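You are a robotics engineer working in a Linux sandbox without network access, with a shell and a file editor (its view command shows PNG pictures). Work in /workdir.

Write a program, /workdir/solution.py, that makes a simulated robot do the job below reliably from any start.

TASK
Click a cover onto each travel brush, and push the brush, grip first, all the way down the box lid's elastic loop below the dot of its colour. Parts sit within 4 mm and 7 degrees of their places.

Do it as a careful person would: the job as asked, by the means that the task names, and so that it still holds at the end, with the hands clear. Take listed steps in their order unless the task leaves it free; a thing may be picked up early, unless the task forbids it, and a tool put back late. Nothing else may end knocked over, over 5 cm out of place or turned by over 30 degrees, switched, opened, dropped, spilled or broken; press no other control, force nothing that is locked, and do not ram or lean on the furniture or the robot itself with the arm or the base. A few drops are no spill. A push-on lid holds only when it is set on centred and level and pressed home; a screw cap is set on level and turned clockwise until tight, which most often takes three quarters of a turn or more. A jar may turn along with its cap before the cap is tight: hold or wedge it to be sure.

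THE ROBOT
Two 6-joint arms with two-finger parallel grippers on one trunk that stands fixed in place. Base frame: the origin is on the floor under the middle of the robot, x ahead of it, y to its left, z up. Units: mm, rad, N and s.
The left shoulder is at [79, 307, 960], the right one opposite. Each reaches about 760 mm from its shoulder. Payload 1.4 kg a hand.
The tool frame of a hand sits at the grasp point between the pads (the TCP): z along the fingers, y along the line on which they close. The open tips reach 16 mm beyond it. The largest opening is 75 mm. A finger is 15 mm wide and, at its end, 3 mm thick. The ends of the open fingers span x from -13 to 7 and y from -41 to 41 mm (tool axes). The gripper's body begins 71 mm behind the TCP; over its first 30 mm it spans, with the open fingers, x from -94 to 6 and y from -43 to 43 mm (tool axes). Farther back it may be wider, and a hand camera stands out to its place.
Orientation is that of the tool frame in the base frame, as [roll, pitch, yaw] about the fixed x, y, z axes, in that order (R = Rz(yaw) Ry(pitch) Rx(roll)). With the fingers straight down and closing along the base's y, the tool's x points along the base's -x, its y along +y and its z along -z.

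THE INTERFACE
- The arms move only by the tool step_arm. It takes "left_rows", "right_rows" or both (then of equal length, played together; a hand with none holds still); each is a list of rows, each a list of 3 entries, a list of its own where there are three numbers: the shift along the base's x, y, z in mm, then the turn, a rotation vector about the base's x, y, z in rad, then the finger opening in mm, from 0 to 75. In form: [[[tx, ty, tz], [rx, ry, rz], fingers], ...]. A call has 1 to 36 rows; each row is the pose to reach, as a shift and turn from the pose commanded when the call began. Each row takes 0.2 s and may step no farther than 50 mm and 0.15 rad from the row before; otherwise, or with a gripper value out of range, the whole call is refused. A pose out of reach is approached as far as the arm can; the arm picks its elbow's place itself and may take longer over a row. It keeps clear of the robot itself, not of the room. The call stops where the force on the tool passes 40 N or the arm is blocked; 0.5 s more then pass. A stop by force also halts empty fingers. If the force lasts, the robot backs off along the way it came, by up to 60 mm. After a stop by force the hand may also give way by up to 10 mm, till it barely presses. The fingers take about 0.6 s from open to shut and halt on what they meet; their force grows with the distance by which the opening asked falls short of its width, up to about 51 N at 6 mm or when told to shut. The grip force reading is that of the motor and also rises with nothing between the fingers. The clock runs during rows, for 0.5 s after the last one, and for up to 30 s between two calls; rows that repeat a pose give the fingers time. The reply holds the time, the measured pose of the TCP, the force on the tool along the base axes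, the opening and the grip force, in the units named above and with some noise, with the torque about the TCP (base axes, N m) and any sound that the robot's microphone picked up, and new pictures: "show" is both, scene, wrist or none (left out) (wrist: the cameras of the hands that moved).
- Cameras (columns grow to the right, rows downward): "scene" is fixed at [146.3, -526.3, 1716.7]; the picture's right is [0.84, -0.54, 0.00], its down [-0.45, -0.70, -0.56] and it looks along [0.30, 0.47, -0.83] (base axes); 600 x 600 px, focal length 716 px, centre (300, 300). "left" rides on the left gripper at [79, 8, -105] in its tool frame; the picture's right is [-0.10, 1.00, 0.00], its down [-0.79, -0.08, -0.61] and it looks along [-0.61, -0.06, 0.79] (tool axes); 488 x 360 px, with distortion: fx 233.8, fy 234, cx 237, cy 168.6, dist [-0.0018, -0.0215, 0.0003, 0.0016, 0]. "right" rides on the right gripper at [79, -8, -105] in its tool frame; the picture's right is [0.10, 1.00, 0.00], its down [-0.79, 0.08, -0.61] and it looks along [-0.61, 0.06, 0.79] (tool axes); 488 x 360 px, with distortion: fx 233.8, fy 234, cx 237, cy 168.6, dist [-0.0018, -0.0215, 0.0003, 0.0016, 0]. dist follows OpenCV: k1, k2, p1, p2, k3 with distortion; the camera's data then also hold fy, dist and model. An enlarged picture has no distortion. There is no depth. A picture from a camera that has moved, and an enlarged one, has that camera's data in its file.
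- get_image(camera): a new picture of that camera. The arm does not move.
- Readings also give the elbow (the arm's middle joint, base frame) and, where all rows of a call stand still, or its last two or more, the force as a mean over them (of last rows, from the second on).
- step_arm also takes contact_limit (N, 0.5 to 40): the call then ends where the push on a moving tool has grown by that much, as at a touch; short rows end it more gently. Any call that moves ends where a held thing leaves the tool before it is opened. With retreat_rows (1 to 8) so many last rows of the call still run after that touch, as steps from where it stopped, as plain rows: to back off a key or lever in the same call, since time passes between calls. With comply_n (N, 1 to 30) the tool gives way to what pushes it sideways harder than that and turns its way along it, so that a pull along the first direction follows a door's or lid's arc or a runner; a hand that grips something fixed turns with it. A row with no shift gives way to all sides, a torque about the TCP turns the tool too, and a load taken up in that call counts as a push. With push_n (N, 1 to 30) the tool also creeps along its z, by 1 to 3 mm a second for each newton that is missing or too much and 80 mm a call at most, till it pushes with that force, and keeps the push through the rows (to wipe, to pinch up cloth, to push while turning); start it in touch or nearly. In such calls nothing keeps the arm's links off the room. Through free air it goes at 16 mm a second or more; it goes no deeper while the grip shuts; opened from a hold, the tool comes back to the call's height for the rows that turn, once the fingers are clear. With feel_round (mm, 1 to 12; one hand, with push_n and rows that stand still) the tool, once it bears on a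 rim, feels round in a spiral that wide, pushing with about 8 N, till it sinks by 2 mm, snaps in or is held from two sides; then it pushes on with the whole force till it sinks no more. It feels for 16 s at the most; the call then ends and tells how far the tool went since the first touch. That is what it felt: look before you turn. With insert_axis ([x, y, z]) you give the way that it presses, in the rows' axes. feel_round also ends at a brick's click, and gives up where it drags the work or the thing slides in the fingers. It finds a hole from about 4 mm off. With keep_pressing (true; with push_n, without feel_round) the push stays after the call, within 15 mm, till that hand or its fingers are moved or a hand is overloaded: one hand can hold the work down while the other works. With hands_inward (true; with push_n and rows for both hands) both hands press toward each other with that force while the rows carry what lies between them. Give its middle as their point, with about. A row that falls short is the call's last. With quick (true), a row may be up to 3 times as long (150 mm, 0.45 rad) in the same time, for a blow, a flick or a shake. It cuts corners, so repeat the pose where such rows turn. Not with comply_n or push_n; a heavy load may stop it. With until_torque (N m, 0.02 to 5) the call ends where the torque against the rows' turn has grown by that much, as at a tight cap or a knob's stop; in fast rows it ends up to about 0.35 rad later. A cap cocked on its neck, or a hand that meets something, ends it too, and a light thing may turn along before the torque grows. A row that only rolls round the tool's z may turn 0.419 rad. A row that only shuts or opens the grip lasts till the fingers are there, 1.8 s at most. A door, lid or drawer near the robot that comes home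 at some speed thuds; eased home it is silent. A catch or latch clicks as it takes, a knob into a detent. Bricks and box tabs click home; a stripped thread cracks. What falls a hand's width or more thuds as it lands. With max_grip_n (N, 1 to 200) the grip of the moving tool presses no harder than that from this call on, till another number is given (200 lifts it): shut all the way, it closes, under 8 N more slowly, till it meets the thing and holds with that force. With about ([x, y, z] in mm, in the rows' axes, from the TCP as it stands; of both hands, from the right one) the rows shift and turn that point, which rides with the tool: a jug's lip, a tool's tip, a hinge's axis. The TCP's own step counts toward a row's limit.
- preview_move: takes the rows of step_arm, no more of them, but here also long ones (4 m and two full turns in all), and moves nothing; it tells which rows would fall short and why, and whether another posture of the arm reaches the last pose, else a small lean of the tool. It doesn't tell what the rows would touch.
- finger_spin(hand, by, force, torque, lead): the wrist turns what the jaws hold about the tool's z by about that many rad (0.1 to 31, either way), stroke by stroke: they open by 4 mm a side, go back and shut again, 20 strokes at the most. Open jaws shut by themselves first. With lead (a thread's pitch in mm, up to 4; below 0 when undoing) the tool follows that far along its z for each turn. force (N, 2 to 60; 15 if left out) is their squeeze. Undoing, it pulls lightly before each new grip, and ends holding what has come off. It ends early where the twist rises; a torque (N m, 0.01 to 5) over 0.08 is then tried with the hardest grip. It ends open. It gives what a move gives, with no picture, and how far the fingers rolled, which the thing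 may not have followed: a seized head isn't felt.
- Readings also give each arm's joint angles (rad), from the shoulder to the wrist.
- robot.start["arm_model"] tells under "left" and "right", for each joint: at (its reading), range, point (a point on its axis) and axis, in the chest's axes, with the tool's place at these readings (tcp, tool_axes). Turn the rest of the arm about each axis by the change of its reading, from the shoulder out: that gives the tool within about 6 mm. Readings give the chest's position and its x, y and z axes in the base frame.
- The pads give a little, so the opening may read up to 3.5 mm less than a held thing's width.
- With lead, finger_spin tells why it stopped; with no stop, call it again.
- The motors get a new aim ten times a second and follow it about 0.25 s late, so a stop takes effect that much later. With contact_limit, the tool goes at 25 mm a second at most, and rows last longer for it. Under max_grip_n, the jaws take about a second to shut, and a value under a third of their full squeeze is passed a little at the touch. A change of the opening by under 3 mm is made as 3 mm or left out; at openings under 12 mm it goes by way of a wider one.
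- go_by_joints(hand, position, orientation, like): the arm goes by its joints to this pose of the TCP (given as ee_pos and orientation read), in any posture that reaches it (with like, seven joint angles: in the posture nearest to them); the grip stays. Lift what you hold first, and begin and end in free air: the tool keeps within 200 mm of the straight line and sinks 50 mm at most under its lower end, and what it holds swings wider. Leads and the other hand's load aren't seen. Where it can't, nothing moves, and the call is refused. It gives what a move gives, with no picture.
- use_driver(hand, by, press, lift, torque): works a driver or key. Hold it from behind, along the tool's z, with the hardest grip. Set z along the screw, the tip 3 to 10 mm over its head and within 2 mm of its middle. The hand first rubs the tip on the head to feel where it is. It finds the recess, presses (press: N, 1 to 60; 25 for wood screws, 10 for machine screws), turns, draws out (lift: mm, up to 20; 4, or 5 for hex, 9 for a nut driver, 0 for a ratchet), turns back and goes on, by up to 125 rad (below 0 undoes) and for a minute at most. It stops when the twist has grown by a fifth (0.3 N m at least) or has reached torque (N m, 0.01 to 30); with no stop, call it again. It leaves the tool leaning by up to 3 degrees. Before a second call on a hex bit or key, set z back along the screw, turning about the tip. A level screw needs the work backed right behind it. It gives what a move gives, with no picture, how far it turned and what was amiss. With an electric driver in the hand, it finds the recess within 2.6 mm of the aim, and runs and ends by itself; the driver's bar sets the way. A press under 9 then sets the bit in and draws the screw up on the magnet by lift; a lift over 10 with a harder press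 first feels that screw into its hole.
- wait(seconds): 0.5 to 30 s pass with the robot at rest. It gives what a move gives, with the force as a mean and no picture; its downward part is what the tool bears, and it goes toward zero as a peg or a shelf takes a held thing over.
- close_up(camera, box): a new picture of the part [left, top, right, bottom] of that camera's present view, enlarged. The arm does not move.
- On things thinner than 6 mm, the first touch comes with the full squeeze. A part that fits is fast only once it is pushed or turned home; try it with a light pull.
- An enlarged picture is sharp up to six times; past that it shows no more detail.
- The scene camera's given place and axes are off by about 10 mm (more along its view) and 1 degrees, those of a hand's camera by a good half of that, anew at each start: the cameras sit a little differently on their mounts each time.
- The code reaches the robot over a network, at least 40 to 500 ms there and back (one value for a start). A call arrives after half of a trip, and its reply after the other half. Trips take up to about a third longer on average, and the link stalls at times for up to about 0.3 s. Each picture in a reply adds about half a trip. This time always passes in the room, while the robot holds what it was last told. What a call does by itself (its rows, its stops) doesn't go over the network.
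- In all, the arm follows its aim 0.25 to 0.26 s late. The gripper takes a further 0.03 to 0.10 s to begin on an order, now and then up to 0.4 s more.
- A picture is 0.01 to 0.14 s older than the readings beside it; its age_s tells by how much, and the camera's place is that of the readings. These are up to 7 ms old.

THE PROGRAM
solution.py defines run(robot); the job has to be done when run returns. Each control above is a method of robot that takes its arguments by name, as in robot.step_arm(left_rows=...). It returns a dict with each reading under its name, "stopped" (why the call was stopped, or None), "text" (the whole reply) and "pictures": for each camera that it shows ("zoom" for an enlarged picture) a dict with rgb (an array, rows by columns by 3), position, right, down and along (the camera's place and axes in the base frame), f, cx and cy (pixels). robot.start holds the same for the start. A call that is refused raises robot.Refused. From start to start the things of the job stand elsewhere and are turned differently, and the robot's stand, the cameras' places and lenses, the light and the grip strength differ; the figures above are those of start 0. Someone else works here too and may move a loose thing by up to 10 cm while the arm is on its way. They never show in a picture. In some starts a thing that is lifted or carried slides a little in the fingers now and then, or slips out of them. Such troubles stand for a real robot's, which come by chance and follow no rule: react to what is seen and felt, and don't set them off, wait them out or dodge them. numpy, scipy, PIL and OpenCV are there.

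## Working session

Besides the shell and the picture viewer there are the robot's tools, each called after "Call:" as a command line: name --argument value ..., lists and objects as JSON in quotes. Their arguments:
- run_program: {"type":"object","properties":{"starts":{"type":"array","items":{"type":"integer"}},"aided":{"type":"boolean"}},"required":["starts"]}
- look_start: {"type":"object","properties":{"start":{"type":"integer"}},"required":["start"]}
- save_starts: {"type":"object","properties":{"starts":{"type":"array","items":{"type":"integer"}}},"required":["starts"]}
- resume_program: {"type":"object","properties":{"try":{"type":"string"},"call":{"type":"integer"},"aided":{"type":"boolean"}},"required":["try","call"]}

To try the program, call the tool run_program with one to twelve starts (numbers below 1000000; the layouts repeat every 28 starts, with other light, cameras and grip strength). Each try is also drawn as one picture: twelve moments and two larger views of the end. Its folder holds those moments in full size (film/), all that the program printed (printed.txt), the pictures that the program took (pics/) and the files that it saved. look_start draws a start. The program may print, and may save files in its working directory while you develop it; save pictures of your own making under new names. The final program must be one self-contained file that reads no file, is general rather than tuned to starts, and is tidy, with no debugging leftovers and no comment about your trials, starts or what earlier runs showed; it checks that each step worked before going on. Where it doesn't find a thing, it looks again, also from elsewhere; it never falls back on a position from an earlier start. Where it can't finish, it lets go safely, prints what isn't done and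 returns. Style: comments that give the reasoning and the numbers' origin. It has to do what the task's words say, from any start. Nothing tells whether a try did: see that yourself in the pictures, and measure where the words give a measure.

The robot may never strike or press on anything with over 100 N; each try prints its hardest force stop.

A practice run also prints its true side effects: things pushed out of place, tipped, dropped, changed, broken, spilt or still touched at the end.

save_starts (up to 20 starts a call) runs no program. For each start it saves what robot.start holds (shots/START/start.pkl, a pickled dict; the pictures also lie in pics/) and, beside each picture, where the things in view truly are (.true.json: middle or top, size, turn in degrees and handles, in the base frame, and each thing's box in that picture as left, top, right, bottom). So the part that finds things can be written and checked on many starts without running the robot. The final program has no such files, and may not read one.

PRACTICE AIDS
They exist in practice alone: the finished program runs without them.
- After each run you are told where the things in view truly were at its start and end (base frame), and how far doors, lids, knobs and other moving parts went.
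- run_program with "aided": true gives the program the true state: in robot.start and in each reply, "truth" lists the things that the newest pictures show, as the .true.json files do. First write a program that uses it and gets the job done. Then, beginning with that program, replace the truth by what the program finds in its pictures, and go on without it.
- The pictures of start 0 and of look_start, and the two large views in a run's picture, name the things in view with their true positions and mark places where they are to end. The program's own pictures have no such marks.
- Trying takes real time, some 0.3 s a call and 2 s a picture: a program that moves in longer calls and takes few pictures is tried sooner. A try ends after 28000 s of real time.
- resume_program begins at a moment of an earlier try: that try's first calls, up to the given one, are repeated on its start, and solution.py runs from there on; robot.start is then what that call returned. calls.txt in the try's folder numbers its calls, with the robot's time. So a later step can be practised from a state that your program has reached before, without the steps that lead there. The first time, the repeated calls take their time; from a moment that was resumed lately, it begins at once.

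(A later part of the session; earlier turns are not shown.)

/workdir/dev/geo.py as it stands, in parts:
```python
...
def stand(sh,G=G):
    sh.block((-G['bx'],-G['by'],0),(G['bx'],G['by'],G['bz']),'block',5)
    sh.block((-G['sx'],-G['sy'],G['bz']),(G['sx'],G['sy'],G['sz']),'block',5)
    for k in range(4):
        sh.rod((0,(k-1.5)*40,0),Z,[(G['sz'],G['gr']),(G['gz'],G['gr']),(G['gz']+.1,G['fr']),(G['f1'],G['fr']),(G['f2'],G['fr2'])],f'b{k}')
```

View /tmp/m.png

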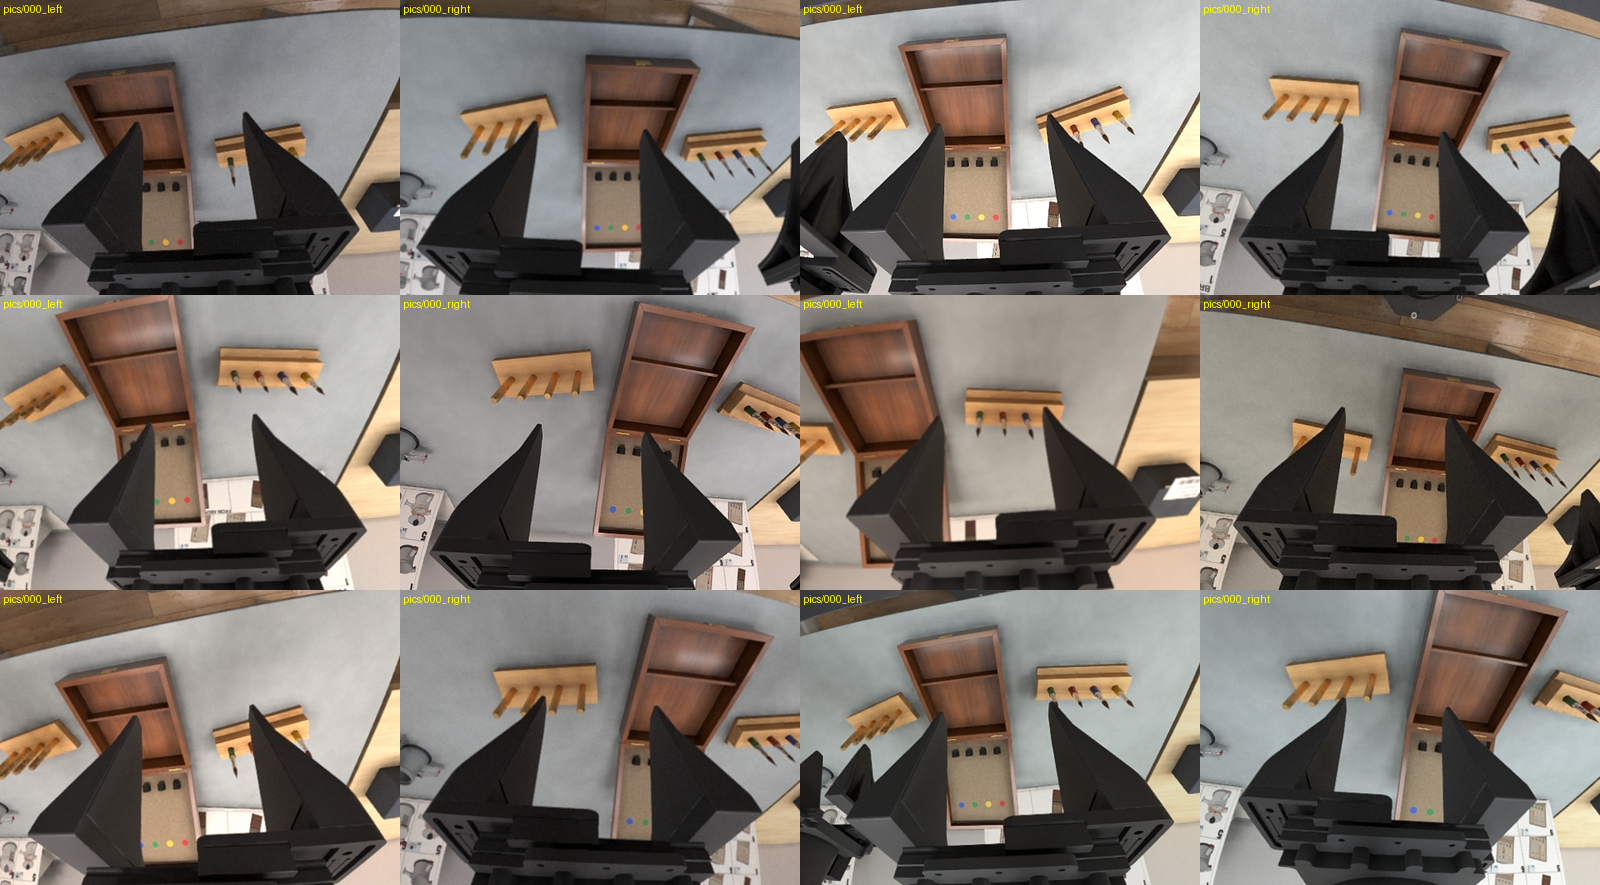

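```bash
cd /workdir; mkdir -p src; cat > src/1_base.py <<'E'
import cv2
import numpy as np
from scipy.spatial.transform import Rotation

X, Y, Z = np.eye(3)
rad = np.radians


def rv(v):
    """Rotation matrix of a rotation vector."""
    return cv2.Rodrigues(np.array(v, float))[0]


def log(R):
    return Rotation.from_matrix(R).as_rotvec()


def norm(v):
    return np.linalg.norm(v, axis=-1)


def unit(v):
    v = np.asarray(v, float)
    return v / (norm(v)[..., None] + 1e-12)


class Pose:
    """A frame: calling it maps points out of the frame, * chains frames."""

    def __init__(self, p=(0, 0, 0), R=None):
        self.p = np.array(p, float)
        self.R = np.eye(3) if R is None else np.array(R, float)

    def __call__(self, points):
        return np.asarray(points, float) @ self.R.T + self.p

    def __mul__(self, other):
        return Pose(self(other.p), self.R @ other.R)

    def __add__(self, shift):
        return Pose(self.p + shift, self.R)

    def inv(self):
        return Pose(-self.R.T @ self.p, self.R.T)

    def moved(self, d, centre):
        """Turned by d[3:] about centre, then shifted by d[:3]."""
        R = rv(d[3:])
        return Pose(centre + d[:3] + R @ (self.p - centre), R @ self.R)

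    def minus(self, other, about=(0, 0, 0)):
        """Shift of the point `about`, and turn, that lead from the other frame to this one."""
        return np.r_[self(about) - other(about), log(self.R @ other.R.T)]

    def toward(self, other, share):
        return self.moved(other.minus(self) * share, self.p)


def aimed(tilt, yaw=0.0):
    """Tool axes: fingers tilted forward from straight down, heading by yaw (degrees)."""
    return rv(Z * rad(yaw)) @ rv(-Y * rad(tilt)) @ np.diag([-1.0, 1.0, -1.0])


class Trouble(Exception):
    """A step did not come out as it should."""


E
cat > src/2_vision.py <<'E'
class View:
    """An undistorted picture and the pose of its camera (x right, y down, z along)."""

    def __init__(self, picture, cam):
        self.rgb, self.f, self.cam = picture['rgb'], picture['f'], cam
        self.centre = np.array([picture['cx'], picture['cy']]) - 0.5
        self.size = np.array(self.rgb.shape[1::-1])
        # Brightness and two colour contrasts, scaled by the picture's own light.
        im = self.rgb.astype(np.float32)
        r, g, b = cv2.split(im / max(np.percentile(im.mean(2), 75), 20.0))
        self.tones = cv2.merge([(r + g + b) / 3, 1.2 * (r - g), 1.2 * ((r + g) / 2 - b)])
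        self.free = np.ones(r.shape, np.uint8)

    def project(self, points):
        q = self.cam.inv()(points)
        return self.centre + self.f * q[..., :2] / np.maximum(q[..., 2:], 5.0)

    def ray(self, uv):
        xy = (np.asarray(uv, float) - self.centre) / self.f
        return unit(np.concatenate([xy, np.ones_like(xy[..., :1])], -1) @ self.cam.R.T)

    def sample(self, image, uv):
        flat = np.asarray(uv, np.float32).reshape(len(uv), -1, 2)
        out = cv2.remap(image, flat[..., 0], flat[..., 1], cv2.INTER_LINEAR, borderMode=cv2.BORDER_REPLICATE)
        return out.reshape(np.shape(uv)[:-1] + image.shape[2:])

    def sees(self, uv):
        i = np.clip(np.round(uv), 0, self.size - 1).astype(int)
        return np.all((uv > 2) & (uv < self.size - 3), -1) & (self.free[i[..., 1], i[..., 0]] > 0)

    def hide(self, points, margin=4):
        """Leave out what lies behind the convex body with these corners."""
        hull = cv2.convexHull(np.clip(self.project(points), -9000, 9000).astype(np.int32))
        cv2.fillConvexPoly(self.free, hull, 0)
        cv2.polylines(self.free, [hull], True, 0, 2 * margin + 1)

    def edge_maps(self):
        """How much of an edge lies near each fourth pixel, for eight directions."""
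        soft = cv2.GaussianBlur(self.tones, (0, 0), 1.3)
        gx, gy = cv2.Sobel(soft, -1, 1, 0) / 8, cv2.Sobel(soft, -1, 0, 1) / 8
        xx, xy, yy = (gx * gx).sum(2), (gx * gy).sum(2), (gy * gy).sum(2)
        strength = np.clip((np.sqrt(xx + yy) - 0.006) / 0.02, 0, 1) * self.free
        twice = np.arctan2(2 * xy, xx - yy)
        maps = []
        for k in range(8):
            e = (strength * np.maximum(np.cos(twice - k * np.pi / 4), 0) ** 2).astype(np.float32)
            e = cv2.GaussianBlur(cv2.dilate(e, np.ones((5, 5))), (0, 0), 1.5)
            maps.append((e - 0.7 * cv2.blur(e, (31, 31)))[::4, ::4])
        return np.array(maps)


class Sketch:
    """Points along a thing's edges as seen from an eye, in the thing's own frame."""

    def __init__(self, eye):
        self.eye, self.points, self.tangents, self.tags, self.solids, self.rods = eye, [], [], [], [], []

    def add(self, points, tangents, tag):
        self.points.append(points)
        self.tangents.append(np.broadcast_to(tangents, points.shape))
        self.tags += [tag] * len(points)

    def line(self, a, b, tag='', step=3.0):
        a, b = np.array(a, float), np.array(b, float)
        n = max(1, round(norm(b - a) / step))
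        self.add(a + np.outer((np.arange(n) + 0.5) / n, b - a), unit(b - a), tag)

    def path(self, corners, tag='', step=3.0):
        for a, b in zip(corners, corners[1:]):
            self.line(a, b, tag, step)

    def arc(self, centre, e1, e2, radius, tag='', span=np.pi, n=12):
        """The arc that reaches `span` to either side of the direction e2."""
        t = (span * (2 * (np.arange(n) + 0.5) / n - 1))[:, None]
        self.add(centre + radius * (np.sin(t) * e1 + np.cos(t) * e2), np.cos(t) * e1 - np.sin(t) * e2, tag)

    def solid(self, low, high):
        self.solids.append((np.array(low, float), np.array(high, float)))

    def block(self, x, y, low, high):
        self.solid((-x, -y, low), (x, y, high))
        corners = [(-x, -y), (x, -y), (x, y), (-x, y), (-x, -y)]
        self.path([(*c, high) for c in corners], 'block', 5)
        for c in corners[:4]:
            self.line((*c, low), (*c, high), 'block', 5)

    def rod(self, foot, profile, tag, rings=(), step=3.0):
        """A turned part along z: profile is (height, radius) pairs, rings are (height, radius,
        facing) of end faces, of which the half that shows in the outline is drawn."""
        foot, profile = np.array(foot, float), np.array(profile, float)
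        side = unit(np.cross(Z, self.eye - foot))
        front = np.cross(side, Z)
        for (h0, r0), (h1, r1) in zip(profile, profile[1:]):
            if h1 - h0 > 1.5:
                for k in (-1, 1):
                    self.line(foot + h0 * Z + k * r0 * side, foot + h1 * Z + k * r1 * side, tag, step)
        for h, r, facing in rings:
            shows = facing * ((self.eye - foot)[2] - h) > 0
            self.arc(foot + h * Z, side, -front if shows else front, r, tag + '.', 0.3 * np.pi, round(15 / step))
        self.rods.append((foot, profile))

    def visible(self):
        points = np.concatenate(self.points)
        far, d = norm(points - self.eye), unit(points - self.eye) + 1e-9
        shown = np.ones(len(points), bool)
        for low, high in self.solids:
            t0, t1 = (low + 0.3 - self.eye) / d, (high - 0.3 - self.eye) / d
            enter, leave = np.minimum(t0, t1).max(1), np.maximum(t0, t1).min(1)
            shown &= ~((enter < leave) & (enter < far - 0.5) & (leave > 0))
        for foot, profile in self.rods:
            w = self.eye - foot
            t = -(d[:, :2] @ w[:2]) / (d[:, :2] ** 2).sum(1)
            q = w + t[:, None] * d
            radius = np.interp(q[:, 2], *profile.T, left=-9, right=-9)
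            shown &= ~((norm(q[:, :2]) < radius + 0.7) & (t < far - 8))
        return points[shown], np.concatenate(self.tangents)[shown], np.array(self.tags)[shown]


def trace(view, model, pose):
    """The model's edge points that the view shows: points, pixels, picture normals, tags."""
    sketch = Sketch(pose.inv()(view.cam.p))
    model(sketch)
    points, tangents, tags = sketch.visible()
    uv = view.project(pose(points))
    t = unit(view.project(pose(points + 0.5 * tangents)) - uv)
    ok = view.sees(uv) & (view.cam.inv()(pose(points))[:, 2] > 20)
    return points[ok], uv[ok], np.c_[-t[ok, 1], t[ok, 0]], tags[ok]


def seek(view, uv, normals, reach):
    """For each point, the offset along its normal of the best edge within reach, and its strength."""
    k = int(np.ceil(reach)) + 3
    across, along = np.arange(-k, k + 1), np.arange(-3, 4, 1.5)
    tangents = np.c_[normals[:, 1], -normals[:, 0]]
    grid = (uv[:, None, None] + across[:, None, None] * normals[:, None, None]
            + along[:, None] * tangents[:, None, None])
    p = view.sample(view.tones, grid).mean(2)
    g = norm(p[:, 4:] + 1.5 * p[:, 3:-1] - 1.5 * p[:, 1:-3] - p[:, :-4]) / 2.5
    mid = g[:, 1:-1]
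    worth = ((mid >= g[:, :-2]) & (mid >= g[:, 2:])) * np.sqrt(np.minimum(mid, 0.25))
    worth *= np.exp(-0.5 * (across[3:-3] / (0.8 * reach)) ** 2)
    best = worth.argmax(1)
    a, b, c = (g[np.arange(len(g)), best + j] for j in range(3))
    return across[3:-3][best] + np.clip(0.5 * (a - c) / np.minimum(a - 2 * b + c, -1e-6), -0.5, 0.5), b * worth.any(1)


class Fit:
    """A model laid on pictures: pose, covariance, and for each edge point how well it was met."""

    def __init__(self, pose, cov, hits, tags):
        self.pose, self.cov, self.hits, self.tags = pose, cov, hits, tags
        self.score = hits.sum() / (len(hits) + 20)  # a few points prove little

    def share(self, tag):
        """The share of the points with this tag that lie on edges, and their number."""
        hits = self.hits[self.tags == tag]
        return (hits.mean() if len(hits) else 0.0), len(hits)


def refine(views, model, pose, about, spread, prior=None, reaches=(10, 7, 5, 3, 2, 2)):
    """Robust least squares on the distances to the nearest edges, in a narrowing search.
    spread is the covariance, or six deviations, of the prior pose at the model's point `about`."""
    prior, spread = prior or pose, np.array(spread, float)
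    stiff = np.linalg.inv(spread) if spread.ndim == 2 else np.diag(spread ** -2)
    for reach in reaches:
        found = []
        for view in views:
            points, uv, normals, tags = trace(view, model, pose)
            if len(points):
                offset, strength = seek(view, uv, normals, reach)
                weight = np.clip((strength - 0.02) / 0.06, 0, 1)  # grain stays under 0.02
                found.append((view, points, normals, (uv * normals).sum(1) + offset, weight, tags))
        if not found:
            return Fit(prior, np.linalg.inv(stiff), np.zeros(0), np.array([], str))
        for _ in range(4):
            H, b, hits = stiff.copy(), stiff @ prior.minus(pose, about), []
            for view, points, normals, goal, weight, _ in found:
                world = pose(points)
                q = view.cam.inv()(world)
                z = q[:, 2:]
                G = (view.f / z * np.c_[normals, -(normals * q[:, :2]).sum(1, keepdims=True) / z]) @ view.cam.R.T
                J = np.c_[G, np.cross(world - pose(about), G)]
                miss = goal - (view.project(world) * normals).sum(1)
                w = weight / (1 + (miss / (0.3 * reach)) ** 2) ** 2 / 4  # as if 2 px each: they err together
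                H += J.T @ (J * w[:, None])
                b += J.T @ (w * miss)
                hits.append(weight * np.exp(-0.5 * (miss / 1.2) ** 2))
            pose = pose.moved(np.linalg.solve(H, b), pose(about))
    return Fit(pose, np.linalg.inv(H), np.concatenate(hits), np.concatenate([f[5] for f in found]))


def locate(views, model, pose, about, spread, span, variants=(np.zeros(6),), tries=4):
    """Slide the model, in each variant of its pose, up to span pixels over the first view;
    refine the best matches and return the best fit."""
    view, k = views[0], int(span / 4) + 1
    maps = np.pad(view.edge_maps(), ((0, 0), (k, k + 1), (k, k + 1)))
    matches = []
    for d in variants:
        variant = pose.moved(d, pose(about))
        _, uv, normals, _ = trace(view, model, variant)
        direction = np.round(np.arctan2(normals[:, 1], normals[:, 0]) / (np.pi / 8)).astype(int) % 8
        votes = np.zeros((2 * k + 1, 2 * k + 1), np.float32)
        for a, (i, j) in zip(direction, np.round(uv / 4).astype(int)):
            votes += maps[a, j:j + 2 * k + 1, i:i + 2 * k + 1] / (len(uv) + 20)
        for j, i in zip(*np.nonzero((votes == cv2.dilate(votes, np.ones((7, 7)))) & (votes > 0))):
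            matches.append((votes[j, i], variant, 4.0 * np.array([i - k, j - k])))
    starts = [pose]
    for _, variant, shift in sorted(matches, key=lambda m: -m[0])[:tries]:
        uv = view.project(variant(about))
        swing = np.cross(view.ray(uv), view.ray(uv + shift))
        starts.append(variant.moved(np.r_[0, 0, 0, swing], view.cam.p))
    return max((refine(views, model, s, about, spread, pose) for s in starts), key=lambda f: f.score)


E
cat > src/3_things.py <<'E'
# Sizes in mm, measured in enlarged pictures. Stand and peg block have z up from the table and
# their row along y. The lid has x from the hinge to the dots, y to the left, z out of its open face.
PITCH, LOOP_PITCH = 40.0, 34.0
COVER, RADIUS = 80.0, 5.85
PEG_FOOT, STAND_FOOT, STAND_TOP = 18.0, 12.0, 34.0
GRIP, BRUSH = 44.0, 95.0
FLOOR, WALL, LOOP_MOUTH, DOT = -13.4, 8.1, 42.1, 164.5
HINGE = 40.0
COVER_PROFILE = [(0, RADIUS), (76.5, RADIUS), (COVER, 4.0)]
BRUSH_PROFILE = [(0, RADIUS), (GRIP, RADIUS), (GRIP + 0.1, 4.6), (50, 4.6), (52, 4.0), (56, 4.0), (72, 3.0)]
TIP = np.array([0.0, 0.0, 13.2])


def place(k, pitch=PITCH):
    return Y * (k - 1.5) * pitch


def cut(profile, low, high=999):
    h, r = np.array(profile).T
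    ends = np.clip([low, high], h[0], h[-1])
    return [(x, np.interp(x, h, r)) for x in [ends[0], *h[(h > ends[0]) & (h < ends[1])], ends[1]]]


def draw_fingers(sketch, gap):
    for k in (-1, 1):
        y = k * gap / 2
        sketch.path([(6, y, 13.2), (-4.75, y, 13.2), (-19.2, y, -2.8)], step=1)
        sketch.line((6, y + k * 3.36, 11.7), (6, y + k * 6.42, -5.8), step=1)
        sketch.line((6, y + k * 0.8, 14), (6, y + k * 2.2, 14), step=0.3)


def hand_bodies(gap):
    """Convex bodies that hold the hand, in its tool frame."""
    bodies = [[(x, y, z) for x in (-94, 7) for y in (-75, 75) for z in (-62, -100)]]
    rings = [(14.2, -5, 3.4), (-6, -23, 6.7), (-25, -55, 17), (-44, -75, 27), (-64, -90, 27)]
    for k in (-1, 1):
        for pair in zip(rings, rings[1:]):
            bodies.append([(x, k * (gap / 2 + t), z) for z, back, thick in pair for x in (6.5, back) for t in (0, thick)])
    return bodies


def draw_lid(sketch):
    w, near, far, rim = 88.0, -0.6, 218.6, 8.7
    sketch.path([(near, -w, 0), (far, -w, 0), (far, w, 0), (near, w, 0)], 'rim', 8)
    x0, x1, y = near + rim, far - rim, w - rim
    sketch.path([(x0, -y, 0), (x1, -y, 0), (x1, y, 0), (x0, y, 0), (x0, -y, 0)], 'rim', 8)
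    sketch.solid((near, -w, -24), (x0, w, 0))
    sketch.solid((near, -w, -24), (far, -y, 0))
    sketch.solid((near, y, -24), (far, w, 0))
    for k in range(4):
        at = place(k, LOOP_PITCH)
        sketch.arc(at + [DOT, 0, FLOOR], X, Y, 6.35, 'dot', n=16)
        at = at - 9.5 * Z
        sketch.arc(at + LOOP_MOUTH * X, Y, Z, 8.5, 'loop', 0.38 * np.pi, 8)
        sketch.arc(at + 28 * X, Y, Z, 8.2, 'loop', 0.3 * np.pi, 6)
        side = unit(np.cross(X, sketch.eye - at))
        for s in (-8.2, 8.2):
            sketch.line(at + 29 * X + s * side, at + 38 * X + s * side, 'loop', 2.5)


def draw_pegs(sketch, holds):
    sketch.block(34.8, 84.7, 0, 17.2)
    for k, what in enumerate(holds):
        if what:
            sketch.rod(place(k) + PEG_FOOT * Z, COVER_PROFILE, f'part{k}', [(COVER, 4.0, 1)])


def draw_stand(sketch, holds):
    sketch.block(34.9, 85.1, 0, 11.4)
    sketch.block(21.9, 85.0, 11.4, STAND_TOP)
    for k, what in enumerate(holds):
        foot = place(k) + STAND_FOOT * Z
        if what == 'brush':
            sketch.rod(foot, cut(BRUSH_PROFILE, STAND_TOP - STAND_FOOT), f'part{k}')
        elif what:
            sketch.rod(foot, [(STAND_TOP - STAND_FOOT, RADIUS), (GRIP + 76, RADIUS)], f'part{k}')
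        else:
            sketch.arc(place(k) + STAND_TOP * Z, X, Y, 6.5, f'hole{k}')


E
cat > src/4_arm.py <<'E'
class Estimate:
    """One Kalman filter for all that is only roughly known: how each arm's readings err and
    where the things stand. Each sight of a thing from a hand improves both."""

    def __init__(self):
        self.x, self.cov, self.slices = np.zeros(0), np.zeros((0, 0)), {}

    def add(self, name, mean, deviation):
        n = len(self.x)
        self.slices[name] = slice(n, n + len(deviation))
        self.x = np.r_[self.x, np.zeros(len(deviation))]
        self.cov = np.pad(self.cov, (0, len(deviation)))
        self.reset(name, mean, deviation)

    def __getitem__(self, name):
        return self.x[self.slices[name]]

    def reset(self, name, mean, deviation):
        self.fade(name, 0.0, deviation)
        self.x[self.slices[name]] = mean

    def fade(self, name, keep, fresh):
        """Keep this share of a quantity and add a fresh, unknown part."""
        s = self.slices[name]
        self.x[s] *= keep
        self.cov[s] *= keep
        self.cov[:, s] *= keep
        self.cov[s, s] += np.diag(np.square(fresh))

    def slope(self, miss):
        x, at, columns = self.x, miss(), []
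        for step in np.eye(len(x)) * 1e-5:
            self.x = x + step
            columns.append((at - miss()) / 1e-5)
        self.x = x
        return at, np.array(columns).T

    def update(self, miss, noise, limit=np.inf):
        """miss() gives seen minus expected. A sight more surprising than limit is left out."""
        x0 = self.x.copy()
        for first in (True, False):
            r, H = self.slope(miss)
            r = r + H @ (self.x - x0)
            S = np.linalg.inv(H @ self.cov @ H.T + noise)
            if first:
                self.surprise = np.sqrt(r @ S @ r)
                if self.surprise > limit:
                    return False
            gain = self.cov @ H.T @ S
            self.x = x0 + gain @ r
        keep = np.eye(len(x0)) - gain @ H
        self.cov = keep @ self.cov @ keep.T + gain @ noise @ gain.T
        return True


class Arm:
    """One arm. Poses given to it and by it are true ones; q are the joint readings."""
    USED = [0, 1, 3, 4, 5, 6]
    STIFFNESS = np.array([80, 80, 80, 10, 10, 10.0]) * 1000
    WOBBLE = np.r_[[0.9] * 3, [0.004] * 3]

    def __init__(self, rig, hand):
        self.rig, self.hand, self.est = rig, hand, rig.est
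        start = rig.robot.start
        model = start['arm_model'][hand]
        chest = np.round(np.array(start['chest position']) / 5) * 5
        self.zero, self.range, self.points, self.axes = (
            np.array(model[key])[self.USED] for key in ('at', 'range', 'point', 'axis'))
        self.points, self.axes = self.points + chest, unit(self.axes)
        self.tool = Pose(model['tcp'] + chest, Rotation.from_matrix(np.transpose(model['tool_axes'])).as_matrix())
        self.read(start)
        self.command, self.opening, self.seen_from = self.q, self.gap, self.reading
        self.extra = np.zeros((2, 6))
        picture = start['pictures'][hand]
        axes = Rotation.from_matrix(np.c_[picture['right'], picture['down'], picture['along']]).as_matrix()
        self.mount = self.reading.inv() * Pose(picture['position'], axes)
        self.lens = picture['f'], np.array([picture['cx'], picture['cy']]), np.array(picture['rgb'].shape[1::-1])
        self.est.add(hand + ' zero', 0, [0.035] * 5 + [0.05])
        self.est.add(hand + ' sag', [0.004, 0.017, 0.005], [0.004, 0.006, 0.005])
        self.est.add(hand + ' mount', 0, [0.005] * 3)
        self.est.add(hand + ' wobble', 0, self.WOBBLE)

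    def chain(self, q):
        """The tool's pose and Jacobian at these joint angles."""
        R, t, points, axes = np.eye(3), np.zeros(3), [], []
        for angle, point, axis in zip(q - self.zero, self.points, self.axes):
            points.append(R @ point + t)
            axes.append(R @ axis)
            R = R @ rv(axis * angle)
            t = points[-1] - R @ point
        pose = Pose(t, R) * self.tool
        return pose, np.r_[np.cross(axes, pose.p - points).T, np.transpose(axes)]

    def angles(self, pose, q, margin=0.0):
        """Damped least squares from q; also gives what is missing (mm, 1 rad as 200 mm)."""
        w = np.array([1, 1, 1, 200, 200, 200.0])
        for _ in range(60):
            at, J = self.chain(q)
            miss, J = pose.minus(at) * w, J * w[:, None]
            step = np.linalg.solve(J.T @ J + 30 * np.eye(6), J.T @ miss)
            if norm(miss) < 0.01 or norm(step) < 1e-5:
                break
            q = np.clip(q + step * min(1, 0.4 / abs(step).max()), self.range[:, 0] + margin, self.range[:, 1] - margin)
        return q, norm(miss)

    def bias(self, q):
        """True minus read angles: fixed offsets, and sag by the hand's lever (per 500 mm)."""
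        levers = self.chain(q)[1][2, 1:4] / 500
        return self.est[self.hand + ' zero'] - np.r_[0, self.est[self.hand + ' sag'] * levers, 0, 0]

    def wobble(self):
        d = self.est[self.hand + ' wobble']
        return Pose(d[:3], rv(d[3:]))

    def pose(self, q=None):
        q = self.q if q is None else q
        return self.chain(q + self.bias(q))[0] * self.wobble()

    def camera(self, q=None):
        return self.pose(q) * self.mount.moved(np.r_[0, 0, 0, self.est[self.hand + ' mount']], TIP)

    def solve(self, pose, q=None, margin=0.06):
        """The readings at which the tool truly has this pose."""
        q = self.q if q is None else q
        true, miss = self.angles(pose * self.wobble().inv(), q + self.bias(q), margin)
        return true - self.bias(true - self.bias(true)), miss

    def read(self, reply):
        get = lambda key: np.array(reply[f'{self.hand}_{key}'], float)
        self.reading = Pose(get('ee_pos'), Rotation.from_euler('xyz', get('orientation')).as_matrix())
        self.q = self.angles(self.reading, get('joint angles')[self.USED])[0]
        self.gap, self.force, self.torque = float(get('finger_gap')), get('contact_force'), get('wrist_torque')

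    def band(self, q):
        """How far each joint trails its command by friction."""
        radius = norm((self.chain(q)[0].p - self.points[0])[:2])
        return np.array([8, 0.052 * radius, 17, 23, 20, 15]) / 1000

    def lead(self, q, sign):
        return sign * (self.band(q) + np.where(sign > 0, self.extra[0], self.extra[1]))

    def strain(self, q, force, at=(0, 0, 0)):
        """By how much the command must lie beyond q to press with this force at a tool point."""
        pose, J = self.chain(q)
        return J.T @ np.r_[force, np.cross(pose.R @ np.array(at, float), force)] / self.STIFFNESS

    def send(self, commands, **options):
        """Play joint commands as rows, adding rows where a step would pass 50 mm or 0.15 rad."""
        path, last = [], self.command
        for q in np.clip(commands, self.range[:, 0] + 0.005, self.range[:, 1] - 0.005):
            d = self.chain(q)[0].minus(self.chain(last)[0])
            n = int(np.ceil(max(0.1, norm(d[:3]) / 36, norm(d[3:]) / 0.11, abs(q - last).max() / 0.12)))
            path += [last + (q - last) * (i + 1) / n for i in range(n)]
            last = q
        for i in range(0, len(path), 36):
            begin = self.chain(self.command)[0]
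            steps = [self.chain(q)[0].minus(begin) for q in path[i:i + 36]]
            rows = [[d[:3].tolist(), d[3:].tolist(), float(self.opening)] for d in steps]
            reply = self.rig.call('step_arm', **{self.hand + '_rows': rows}, **options)
            self.command = path[i:i + 36][-1]
            if reply['stopped']:
                self.resync()
                raise Trouble(f"{self.hand} arm stopped: {reply['stopped']}")
        return reply

    def resync(self):
        self.rig.call('wait', seconds=1.0)
        self.command = self.q + self.chain(self.q)[1].T @ np.r_[self.force, 1000 * self.torque] / self.STIFFNESS

    def follow(self, path, **options):
        """Go through joint angles, each joint's command leading by its friction."""
        commands, last, lead = [], self.q, self.command - self.q
        for q in path:
            moving = np.clip(abs(q - last) / 0.004, 0, 1)
            lead = lead * (1 - moving) + moving * self.lead(q, np.sign(q - last))
            commands.append(q + lead)
            last = q
        return self.send(commands + commands[-1:] * 2, **options)

    def line(self, goal, step=20.0, **options):
        """Go straight to a pose, by step mm a row."""
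        begin, path = self.pose(), [self.q]
        d = goal.minus(begin)
        n = int(np.ceil(max(0.1, norm(d[:3]) / step, norm(d[3:]) / 0.08)))
        for i in range(n):
            q, miss = self.solve(begin.toward(goal, (i + 1) / n), path[-1])
            path.append(q)
        if miss > 3:
            raise Trouble(f'{self.hand} arm cannot reach')
        return self.follow(path[1:], **options)

    def swing(self, goal):
        """Go to a pose by the joints, through free air."""
        q, miss = self.solve(goal)
        if miss > 3:
            raise Trouble(f'{self.hand} arm cannot reach')
        n = int(np.ceil(abs(q - self.q).max() / 0.07)) + 2
        return self.follow([self.q + (q - self.q) * s for s in (1 - np.cos(np.linspace(0, np.pi, n + 1)[1:])) / 2])

    def settle(self, goal, at=(0, 0, 0), mm=0.7, degrees=1.0, rounds=10):
        """Close in on a pose against friction."""
        goal, last = self.chain(self.solve(goal)[0])[0], np.zeros(6)
        w = np.r_[[1 / mm] * 3, [1 / rad(degrees)] * 3]
        for left in range(rounds, -1, -1):
            miss = goal.minus(self.reading, at) * w
            if max(norm(miss[:3]), norm(miss[3:])) < 1 or not left:
                return norm(miss[:3]) * mm
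            J = self.chain(self.q)[1]
            J[:3] += np.cross(J[3:].T, self.reading.R @ np.array(at, float)).T
            J *= w[:, None]
            jerk = (norm(J.T) * [0.001, 0.0025, 0.0025, 0.0015, 0.0015, 0.0015]) ** 2
            choices = []
            for bits in range(1, 64):
                on = (bits >> np.arange(6) & 1) > 0
                step = np.zeros(6)
                step[on] = np.linalg.lstsq(J[:, on], miss, rcond=None)[0]
                choices.append((norm(J @ step - miss) ** 2 + (0.15 * jerk + 0.01) @ on, bits, step))
            step = min(choices)[2]
            sign, before = np.sign(step), self.q
            anew = self.q + step + self.lead(self.q, sign) - 0.003 * sign
            onward = self.command + sign * np.maximum(abs(step), 0.0015)
            self.send([np.where(sign == 0, (self.q + self.command) / 2, np.where(sign == last, onward, anew))] * 3)
            last = sign
            trailed = np.clip((self.command - self.q) * sign - self.band(self.q), -0.015, 0.015)
            for j in np.nonzero((self.q - before) * sign > 0.002)[0]:
                k = int(sign[j] < 0)
                self.extra[k, j] += 0.4 * (trailed[j] - self.extra[k, j])

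    def grip(self, opening, **options):
        self.opening = opening
        return self.send([self.command] * 5, **options)

    def look(self, points=None, margin=20, mask=True):
        """An undistorted picture, enlarged to these points with a margin (mm) round them."""
        f, centre, size = self.lens
        corner, extent = np.zeros(2), size
        if points is not None:
            q = self.camera().inv()(points).reshape(-1, 3)
            depth = np.maximum(q[:, 2:], 30)
            low, high = (np.clip(centre + pick(f * (q[:, :2] + m) / depth, 0), 0, size)
                         for pick, m in ((np.min, -margin), (np.max, margin)))
            extent = size * np.clip(((high - low) / size).max(), 1 / 6, 1)
            corner = np.clip((low + high - extent) / 2, 0, size - extent)
        reply = self.rig.call('close_up', camera=self.hand, box=np.r_[corner, corner + extent].tolist())
        view = View(reply['pictures']['zoom'], self.camera())
        view.q = self.q
        if mask:
            for body in hand_bodies(self.gap):
                view.hide(self.pose()(body))
        return view

    def calibrate(self):
        """Find where the camera truly sits, from the open fingertips in its picture."""
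        model = lambda sketch: draw_fingers(sketch, self.gap)
        depths = [np.r_[self.mount.R[:, 2] * d, 0, 0, 0] for d in range(-20, 21, 5)]
        tips = [np.array([[6, y, 13.2], [-15, y, 2]]) for y in (-self.gap / 2, self.gap / 2)]
        for groups, margin, span in (([np.concatenate(tips)], 25, 60), (tips, 8, 10)):
            views = [self.look(self.pose()(points), margin, mask=False) for points in groups]
            for view in views:
                view.cam = self.mount
            fit = locate(views, model, Pose(), TIP, [10] * 3 + [0.008] * 3, span, depths, 8)
            self.rig.note('fingers', views, model, fit)
            if fit.score < 0.6:
                return False
            self.mount = fit.pose.inv() * self.mount
        return True


E
cat > src/5_rig.py <<'E'
class Rig:
    def __init__(self, robot):
        self.robot, self.est = robot, Estimate()
        self.left, self.right = Arm(self, 'left'), Arm(self, 'right')
        self.est.add('table', 740, [8.0])
        self.est.add('slope', rad(35), [0.03])
        for name in ('lid', 'stand', 'pegs'):
            self.est.add(name, 0, [50, 50, 0.3])
        self.holds = {'stand': ['brush'] * 4, 'pegs': ['cover'] * 4}

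    def call(self, name, **arguments):
        reply = getattr(self.robot, name)(**arguments)
        if 'left_ee_pos' in reply:
            self.left.read(reply)
            self.right.read(reply)
        return reply

    def note(self, *a):
        pass

    def frame(self, name):
        x, y, yaw = self.est[name]
        pose = Pose([x, y, self.est['table'][0]], rv(Z * yaw))
        return pose * Pose(HINGE * Z, rv(-Y * self.est['slope'][0])) if name == 'lid' else pose

    def model(self, name):
        if name == 'lid':
            return draw_lid
        return lambda sketch: (draw_stand if name == 'stand' else draw_pegs)(sketch, self.holds[name])

    def corners(self, name):
        spans = ((0, 219), (-88, 88), (0,)) if name == 'lid' else ((-35, 35), (-85, 85), (0, 100))
        return self.frame(name)([(x, y, z) for x in spans[0] for y in spans[1] for z in spans[2]])

    def sight(self, arm, name, wide=False, view=None):
        """Look at a thing from where the hand is and take the sight in."""
        about = np.array([90.0, 0, 0] if name == 'lid' else [0, 0, 35.0])
        view = view or arm.look(self.corners(name), 45 if wide else 12)
        pose = self.frame(name)
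        ray = pose(about) - view.cam.p
        scale = view.f / norm(ray)
        if wide:
            variants = [np.r_[ray * d, Z * rad(a)] for d in (-0.08, -0.04, 0, 0.04, 0.08) for a in range(-24, 25, 4)]
        else:
            variants = [np.r_[ray * d, Z * rad(a)] for d in (-0.03, 0, 0.03) for a in (-3, 0, 3)]
        fit = locate([view], self.model(name), pose, about, [40, 40, 40, 0.1, 0.1, 0.3],
                     min(120, (50 if wide else 20) * scale), variants, 8 if wide else 3)
        self.note(name, [view], self.model(name), fit)
        if fit.score < 0.55:
            return None
        far = arm.reading.minus(arm.seen_from)
        keep = np.exp(-(norm(far[:3]) + 200 * norm(far[3:])) / 100)
        self.est.fade(arm.hand + ' wobble', keep, arm.WOBBLE * np.sqrt(1.02 - keep ** 2))
        arm.seen_from = arm.reading
        self.est.fade(name, 1, [0.15, 0.15, 0.001])
        miss = lambda: fit.pose.minus(view.cam * arm.camera(view.q).inv() * self.frame(name), about)
        noise = fit.cov + np.diag([0.2] * 3 + [0.002] * 3) ** 2
        self.note('miss', miss())
        if not self.est.update(miss, noise, 6.0):
            self.est.reset(name, [*fit.pose.p[:2], np.arctan2(fit.pose.R[1, 0], fit.pose.R[0, 0])], [30, 30, 0.2])
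            if not self.est.update(miss, noise, 7.0):
                return None
        return fit

    def candidates(self, view, name):
        """Places and turns where the top view shows wood of the thing's colour and size."""
        cell, height = 4.0, {'lid': HINGE, 'stand': 25.0, 'pegs': 17.0}[name]
        x, y = np.meshgrid(np.arange(100, 900, cell), np.arange(-600, 600, cell))
        uv = view.project(np.stack([x, y, 0 * x + self.est['table'][0] + height], -1))
        r, g, b = np.moveaxis(view.sample(view.rgb, uv).astype(float) + 1, -1, 0)
        seen = view.sees(uv)
        grey = np.median(np.log(r / b)[seen]), np.median(np.log(r / g)[seen]), np.median(r[seen])
        warm = np.log(r / b) - grey[0] > 0.25
        light = warm & (r > 0.85 * grey[2]) & (np.log(r / g) - grey[1] < 0.6 * (np.log(r / b) - grey[0]))
        wood = (warm & ~light if name == 'lid' else light) & seen
        offset, long, wide = (0, 400, 176) if name == 'lid' else (0, 70, 170)
        found = []
        for yaw in rad(np.arange(-48, 49, 6)):
            i, j = np.meshgrid(*[np.arange(-60, 61) * cell] * 2)
            u, v = i * np.cos(yaw) + j * np.sin(yaw), j * np.cos(yaw) - i * np.sin(yaw)
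            out = np.maximum(abs(u) - long / 2, abs(v) - wide / 2)
            inside, ring = out < 0, (out > 6) & (out < 30)
            fill = cv2.filter2D(wood.astype(np.float32), -1, inside / inside.sum() - ring / ring.sum(),
                                borderType=cv2.BORDER_CONSTANT)
            for k in zip(*np.nonzero((fill == cv2.dilate(fill, np.ones((21, 21)))) & (fill > 0.15))):
                found.append((fill[k], x[k], y[k], yaw))
        best = []
        for _, *at in sorted(found, reverse=True):
            if all(norm(np.subtract(at, other)[:2]) > 70 for other in best):
                best.append(at)
        self.note('wood', wood, best)
        return best[:4]

    def search(self, arm, name):
        """From where the hand is, try each place that might be the thing."""
        for at in self.candidates(arm.look(), name):
            self.est.reset(name, at, [40, 40, 0.3])
            if self.sight(arm, name, wide=True):
                return True
        return False


E
cat > dev/debug.py <<'E'
import pickle, time
np.set_printoptions(precision=2, suppress=True, linewidth=200)
def overlay(view, model, pose, scale=1.5):
    im = cv2.resize(view.rgb, None, fx=scale, fy=scale, interpolation=cv2.INTER_CUBIC).copy()
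    fr = cv2.resize(view.free, im.shape[1::-1], interpolation=cv2.INTER_NEAREST)
    cv2.drawContours(im, cv2.findContours(fr, cv2.RETR_LIST, cv2.CHAIN_APPROX_NONE)[0], -1, (0, 160, 255), 1)
    if model is not None:
        P, uv, n, tag = trace(view, model, pose)
        if len(P):
            d, g = seek(view, uv, n, 2)
            for p, dd, gg in zip(uv, d, g):
                cv2.circle(im, tuple(((p + .5) * scale * 8 - 4).astype(int)), 9, (0, 255, 0) if abs(dd) < 1.2 and gg > .04 else (255, 0, 255), -1, cv2.LINE_AA, 3)
    return im
class DebugRig(Rig):
    count = 0; calls = 0; last = None; truth = None; quiet = False
    def call(self, name, **k):
        self.calls += 1
        r = Rig.call(self, name, **k)
        if 'left_ee_pos' in r: self.last = r
        if r.get('truth'): self.truth = r['truth']
        for s in r['text'].split('\n'):
            if any(w in s.lower() for w in ('click', 'sound', 'thud', 'short', 'stopp', 'slid', 'slip', 'heard')): print('   TEXT', self.calls, s[:300])
        return r
    def save(self, name, im):
        self.count += 1
        cv2.imwrite(f'{self.count:03d}_{name}.jpg', np.ascontiguousarray(im[..., ::-1]), [1, 90])
    def note(self, name, *a):
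        if name == 'miss': print('      miss', a[0][:3], np.degrees(a[0][3:])); return
        if name == 'wood': self.save(name, np.dstack([a[0].astype(np.uint8) * 255] * 3)); print('   wood', np.array(a[1])[:4].round(2).tolist()); return
        if isinstance(a[0], list) and a[0] and isinstance(a[0][0], View):
            views, model, fit = a[:3]
            self.save(name, np.hstack([overlay(v, model, fit.pose) for v in views]))
            pickle.dump(([(dict(rgb=v.rgb, f=v.f, cx=v.centre[0] + .5, cy=v.centre[1] + .5), v.cam.p, v.cam.R, v.free, getattr(v, 'q', None)) for v in views], fit.pose.p, fit.pose.R, fit.cov, fit.score), open(f'{self.count:03d}_{name}.pkl', 'wb'))
            print(f'   [{self.count:03d} c{self.calls}] {name} score {fit.score:.2f} n {len(fit.hits)} at', fit.pose.p, 'sd', np.sqrt(np.diag(fit.cov))[:3], *a[3:]); return
        print('  ', f'c{self.calls}', name, *a)
    def snap(self, arm, name, points=None, margin=20):
        self.save(name, overlay(arm.look(points, margin), None, None))
    def scene(self, name, P, size=200):
        c = self.robot.start['pictures']['scene']; d = np.array(P) - c['position']; z = d @ c['along']
        u = c['cx'] + c['f'] * (d @ c['right']) / z; v = c['cy'] + c['f'] * (d @ c['down']) / z; h = size / 2 * c['f'] / z
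        u = np.clip(u, h, 600 - h); v = np.clip(v, h, 600 - h)
        self.save(name, self.call('close_up', camera='scene', box=[float(x) for x in (u - h, v - h, u + h, v + h)])['pictures']['zoom']['rgb'])
    def tell(self, *words):
        self.call('get_image', camera='scene')
        for t in self.truth or []:
            if any(w in t['name'] for w in words): print('      TRUE', t['name'], t.get('centre'), 'tilt', t.get('tilt'), 'yaw', t.get('yaw'), t.get('foot_top_z'), t.get('now', ''))
    def state(self):
        for k in self.est.slices:
            s = self.est.slices[k]; m = 1000 if 'zero' in k or 'sag' in k or 'mount' in k else 1
            print('   ', k, self.est[k] * m, '+-', np.sqrt(np.diag(self.est.cov))[s] * m)
E
cat > dev/build.sh <<'E'
#!/bin/bash
# build.sh exp.py : sources + debug + experiment -> solution.py
cd /workdir; cat src/[1-8]*.py dev/debug.py "$1" > solution.py; python3 -m py_compile solution.py
E
chmod +x dev/build.sh
cat > dev/e1.py <<'E'
def run(robot):
    g = DebugRig(robot); L, R = g.left, g.right
    for arm, y in ((L, 170), (R, -230)):
        arm.opening = 75
        arm.swing(Pose([330, y, 1010], aimed(14)))
        print('calibrated', arm.calibrate(), arm.mount.p)
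    print(g.search(L, 'stand'), g.search(R, 'pegs'))
    L.swing(Pose([300, 300, 1010], aimed(14)))
    R.swing(Pose([330, -80, 1010], aimed(14)))
    print(g.search(R, 'lid'))
    g.sight(R, 'pegs'); g.sight(R, 'stand'); g.sight(L, 'stand')
    g.state(); g.tell('stand', 'peg', 'box')
E
dev/build.sh dev/e1.py
```

```text
(no output)
```

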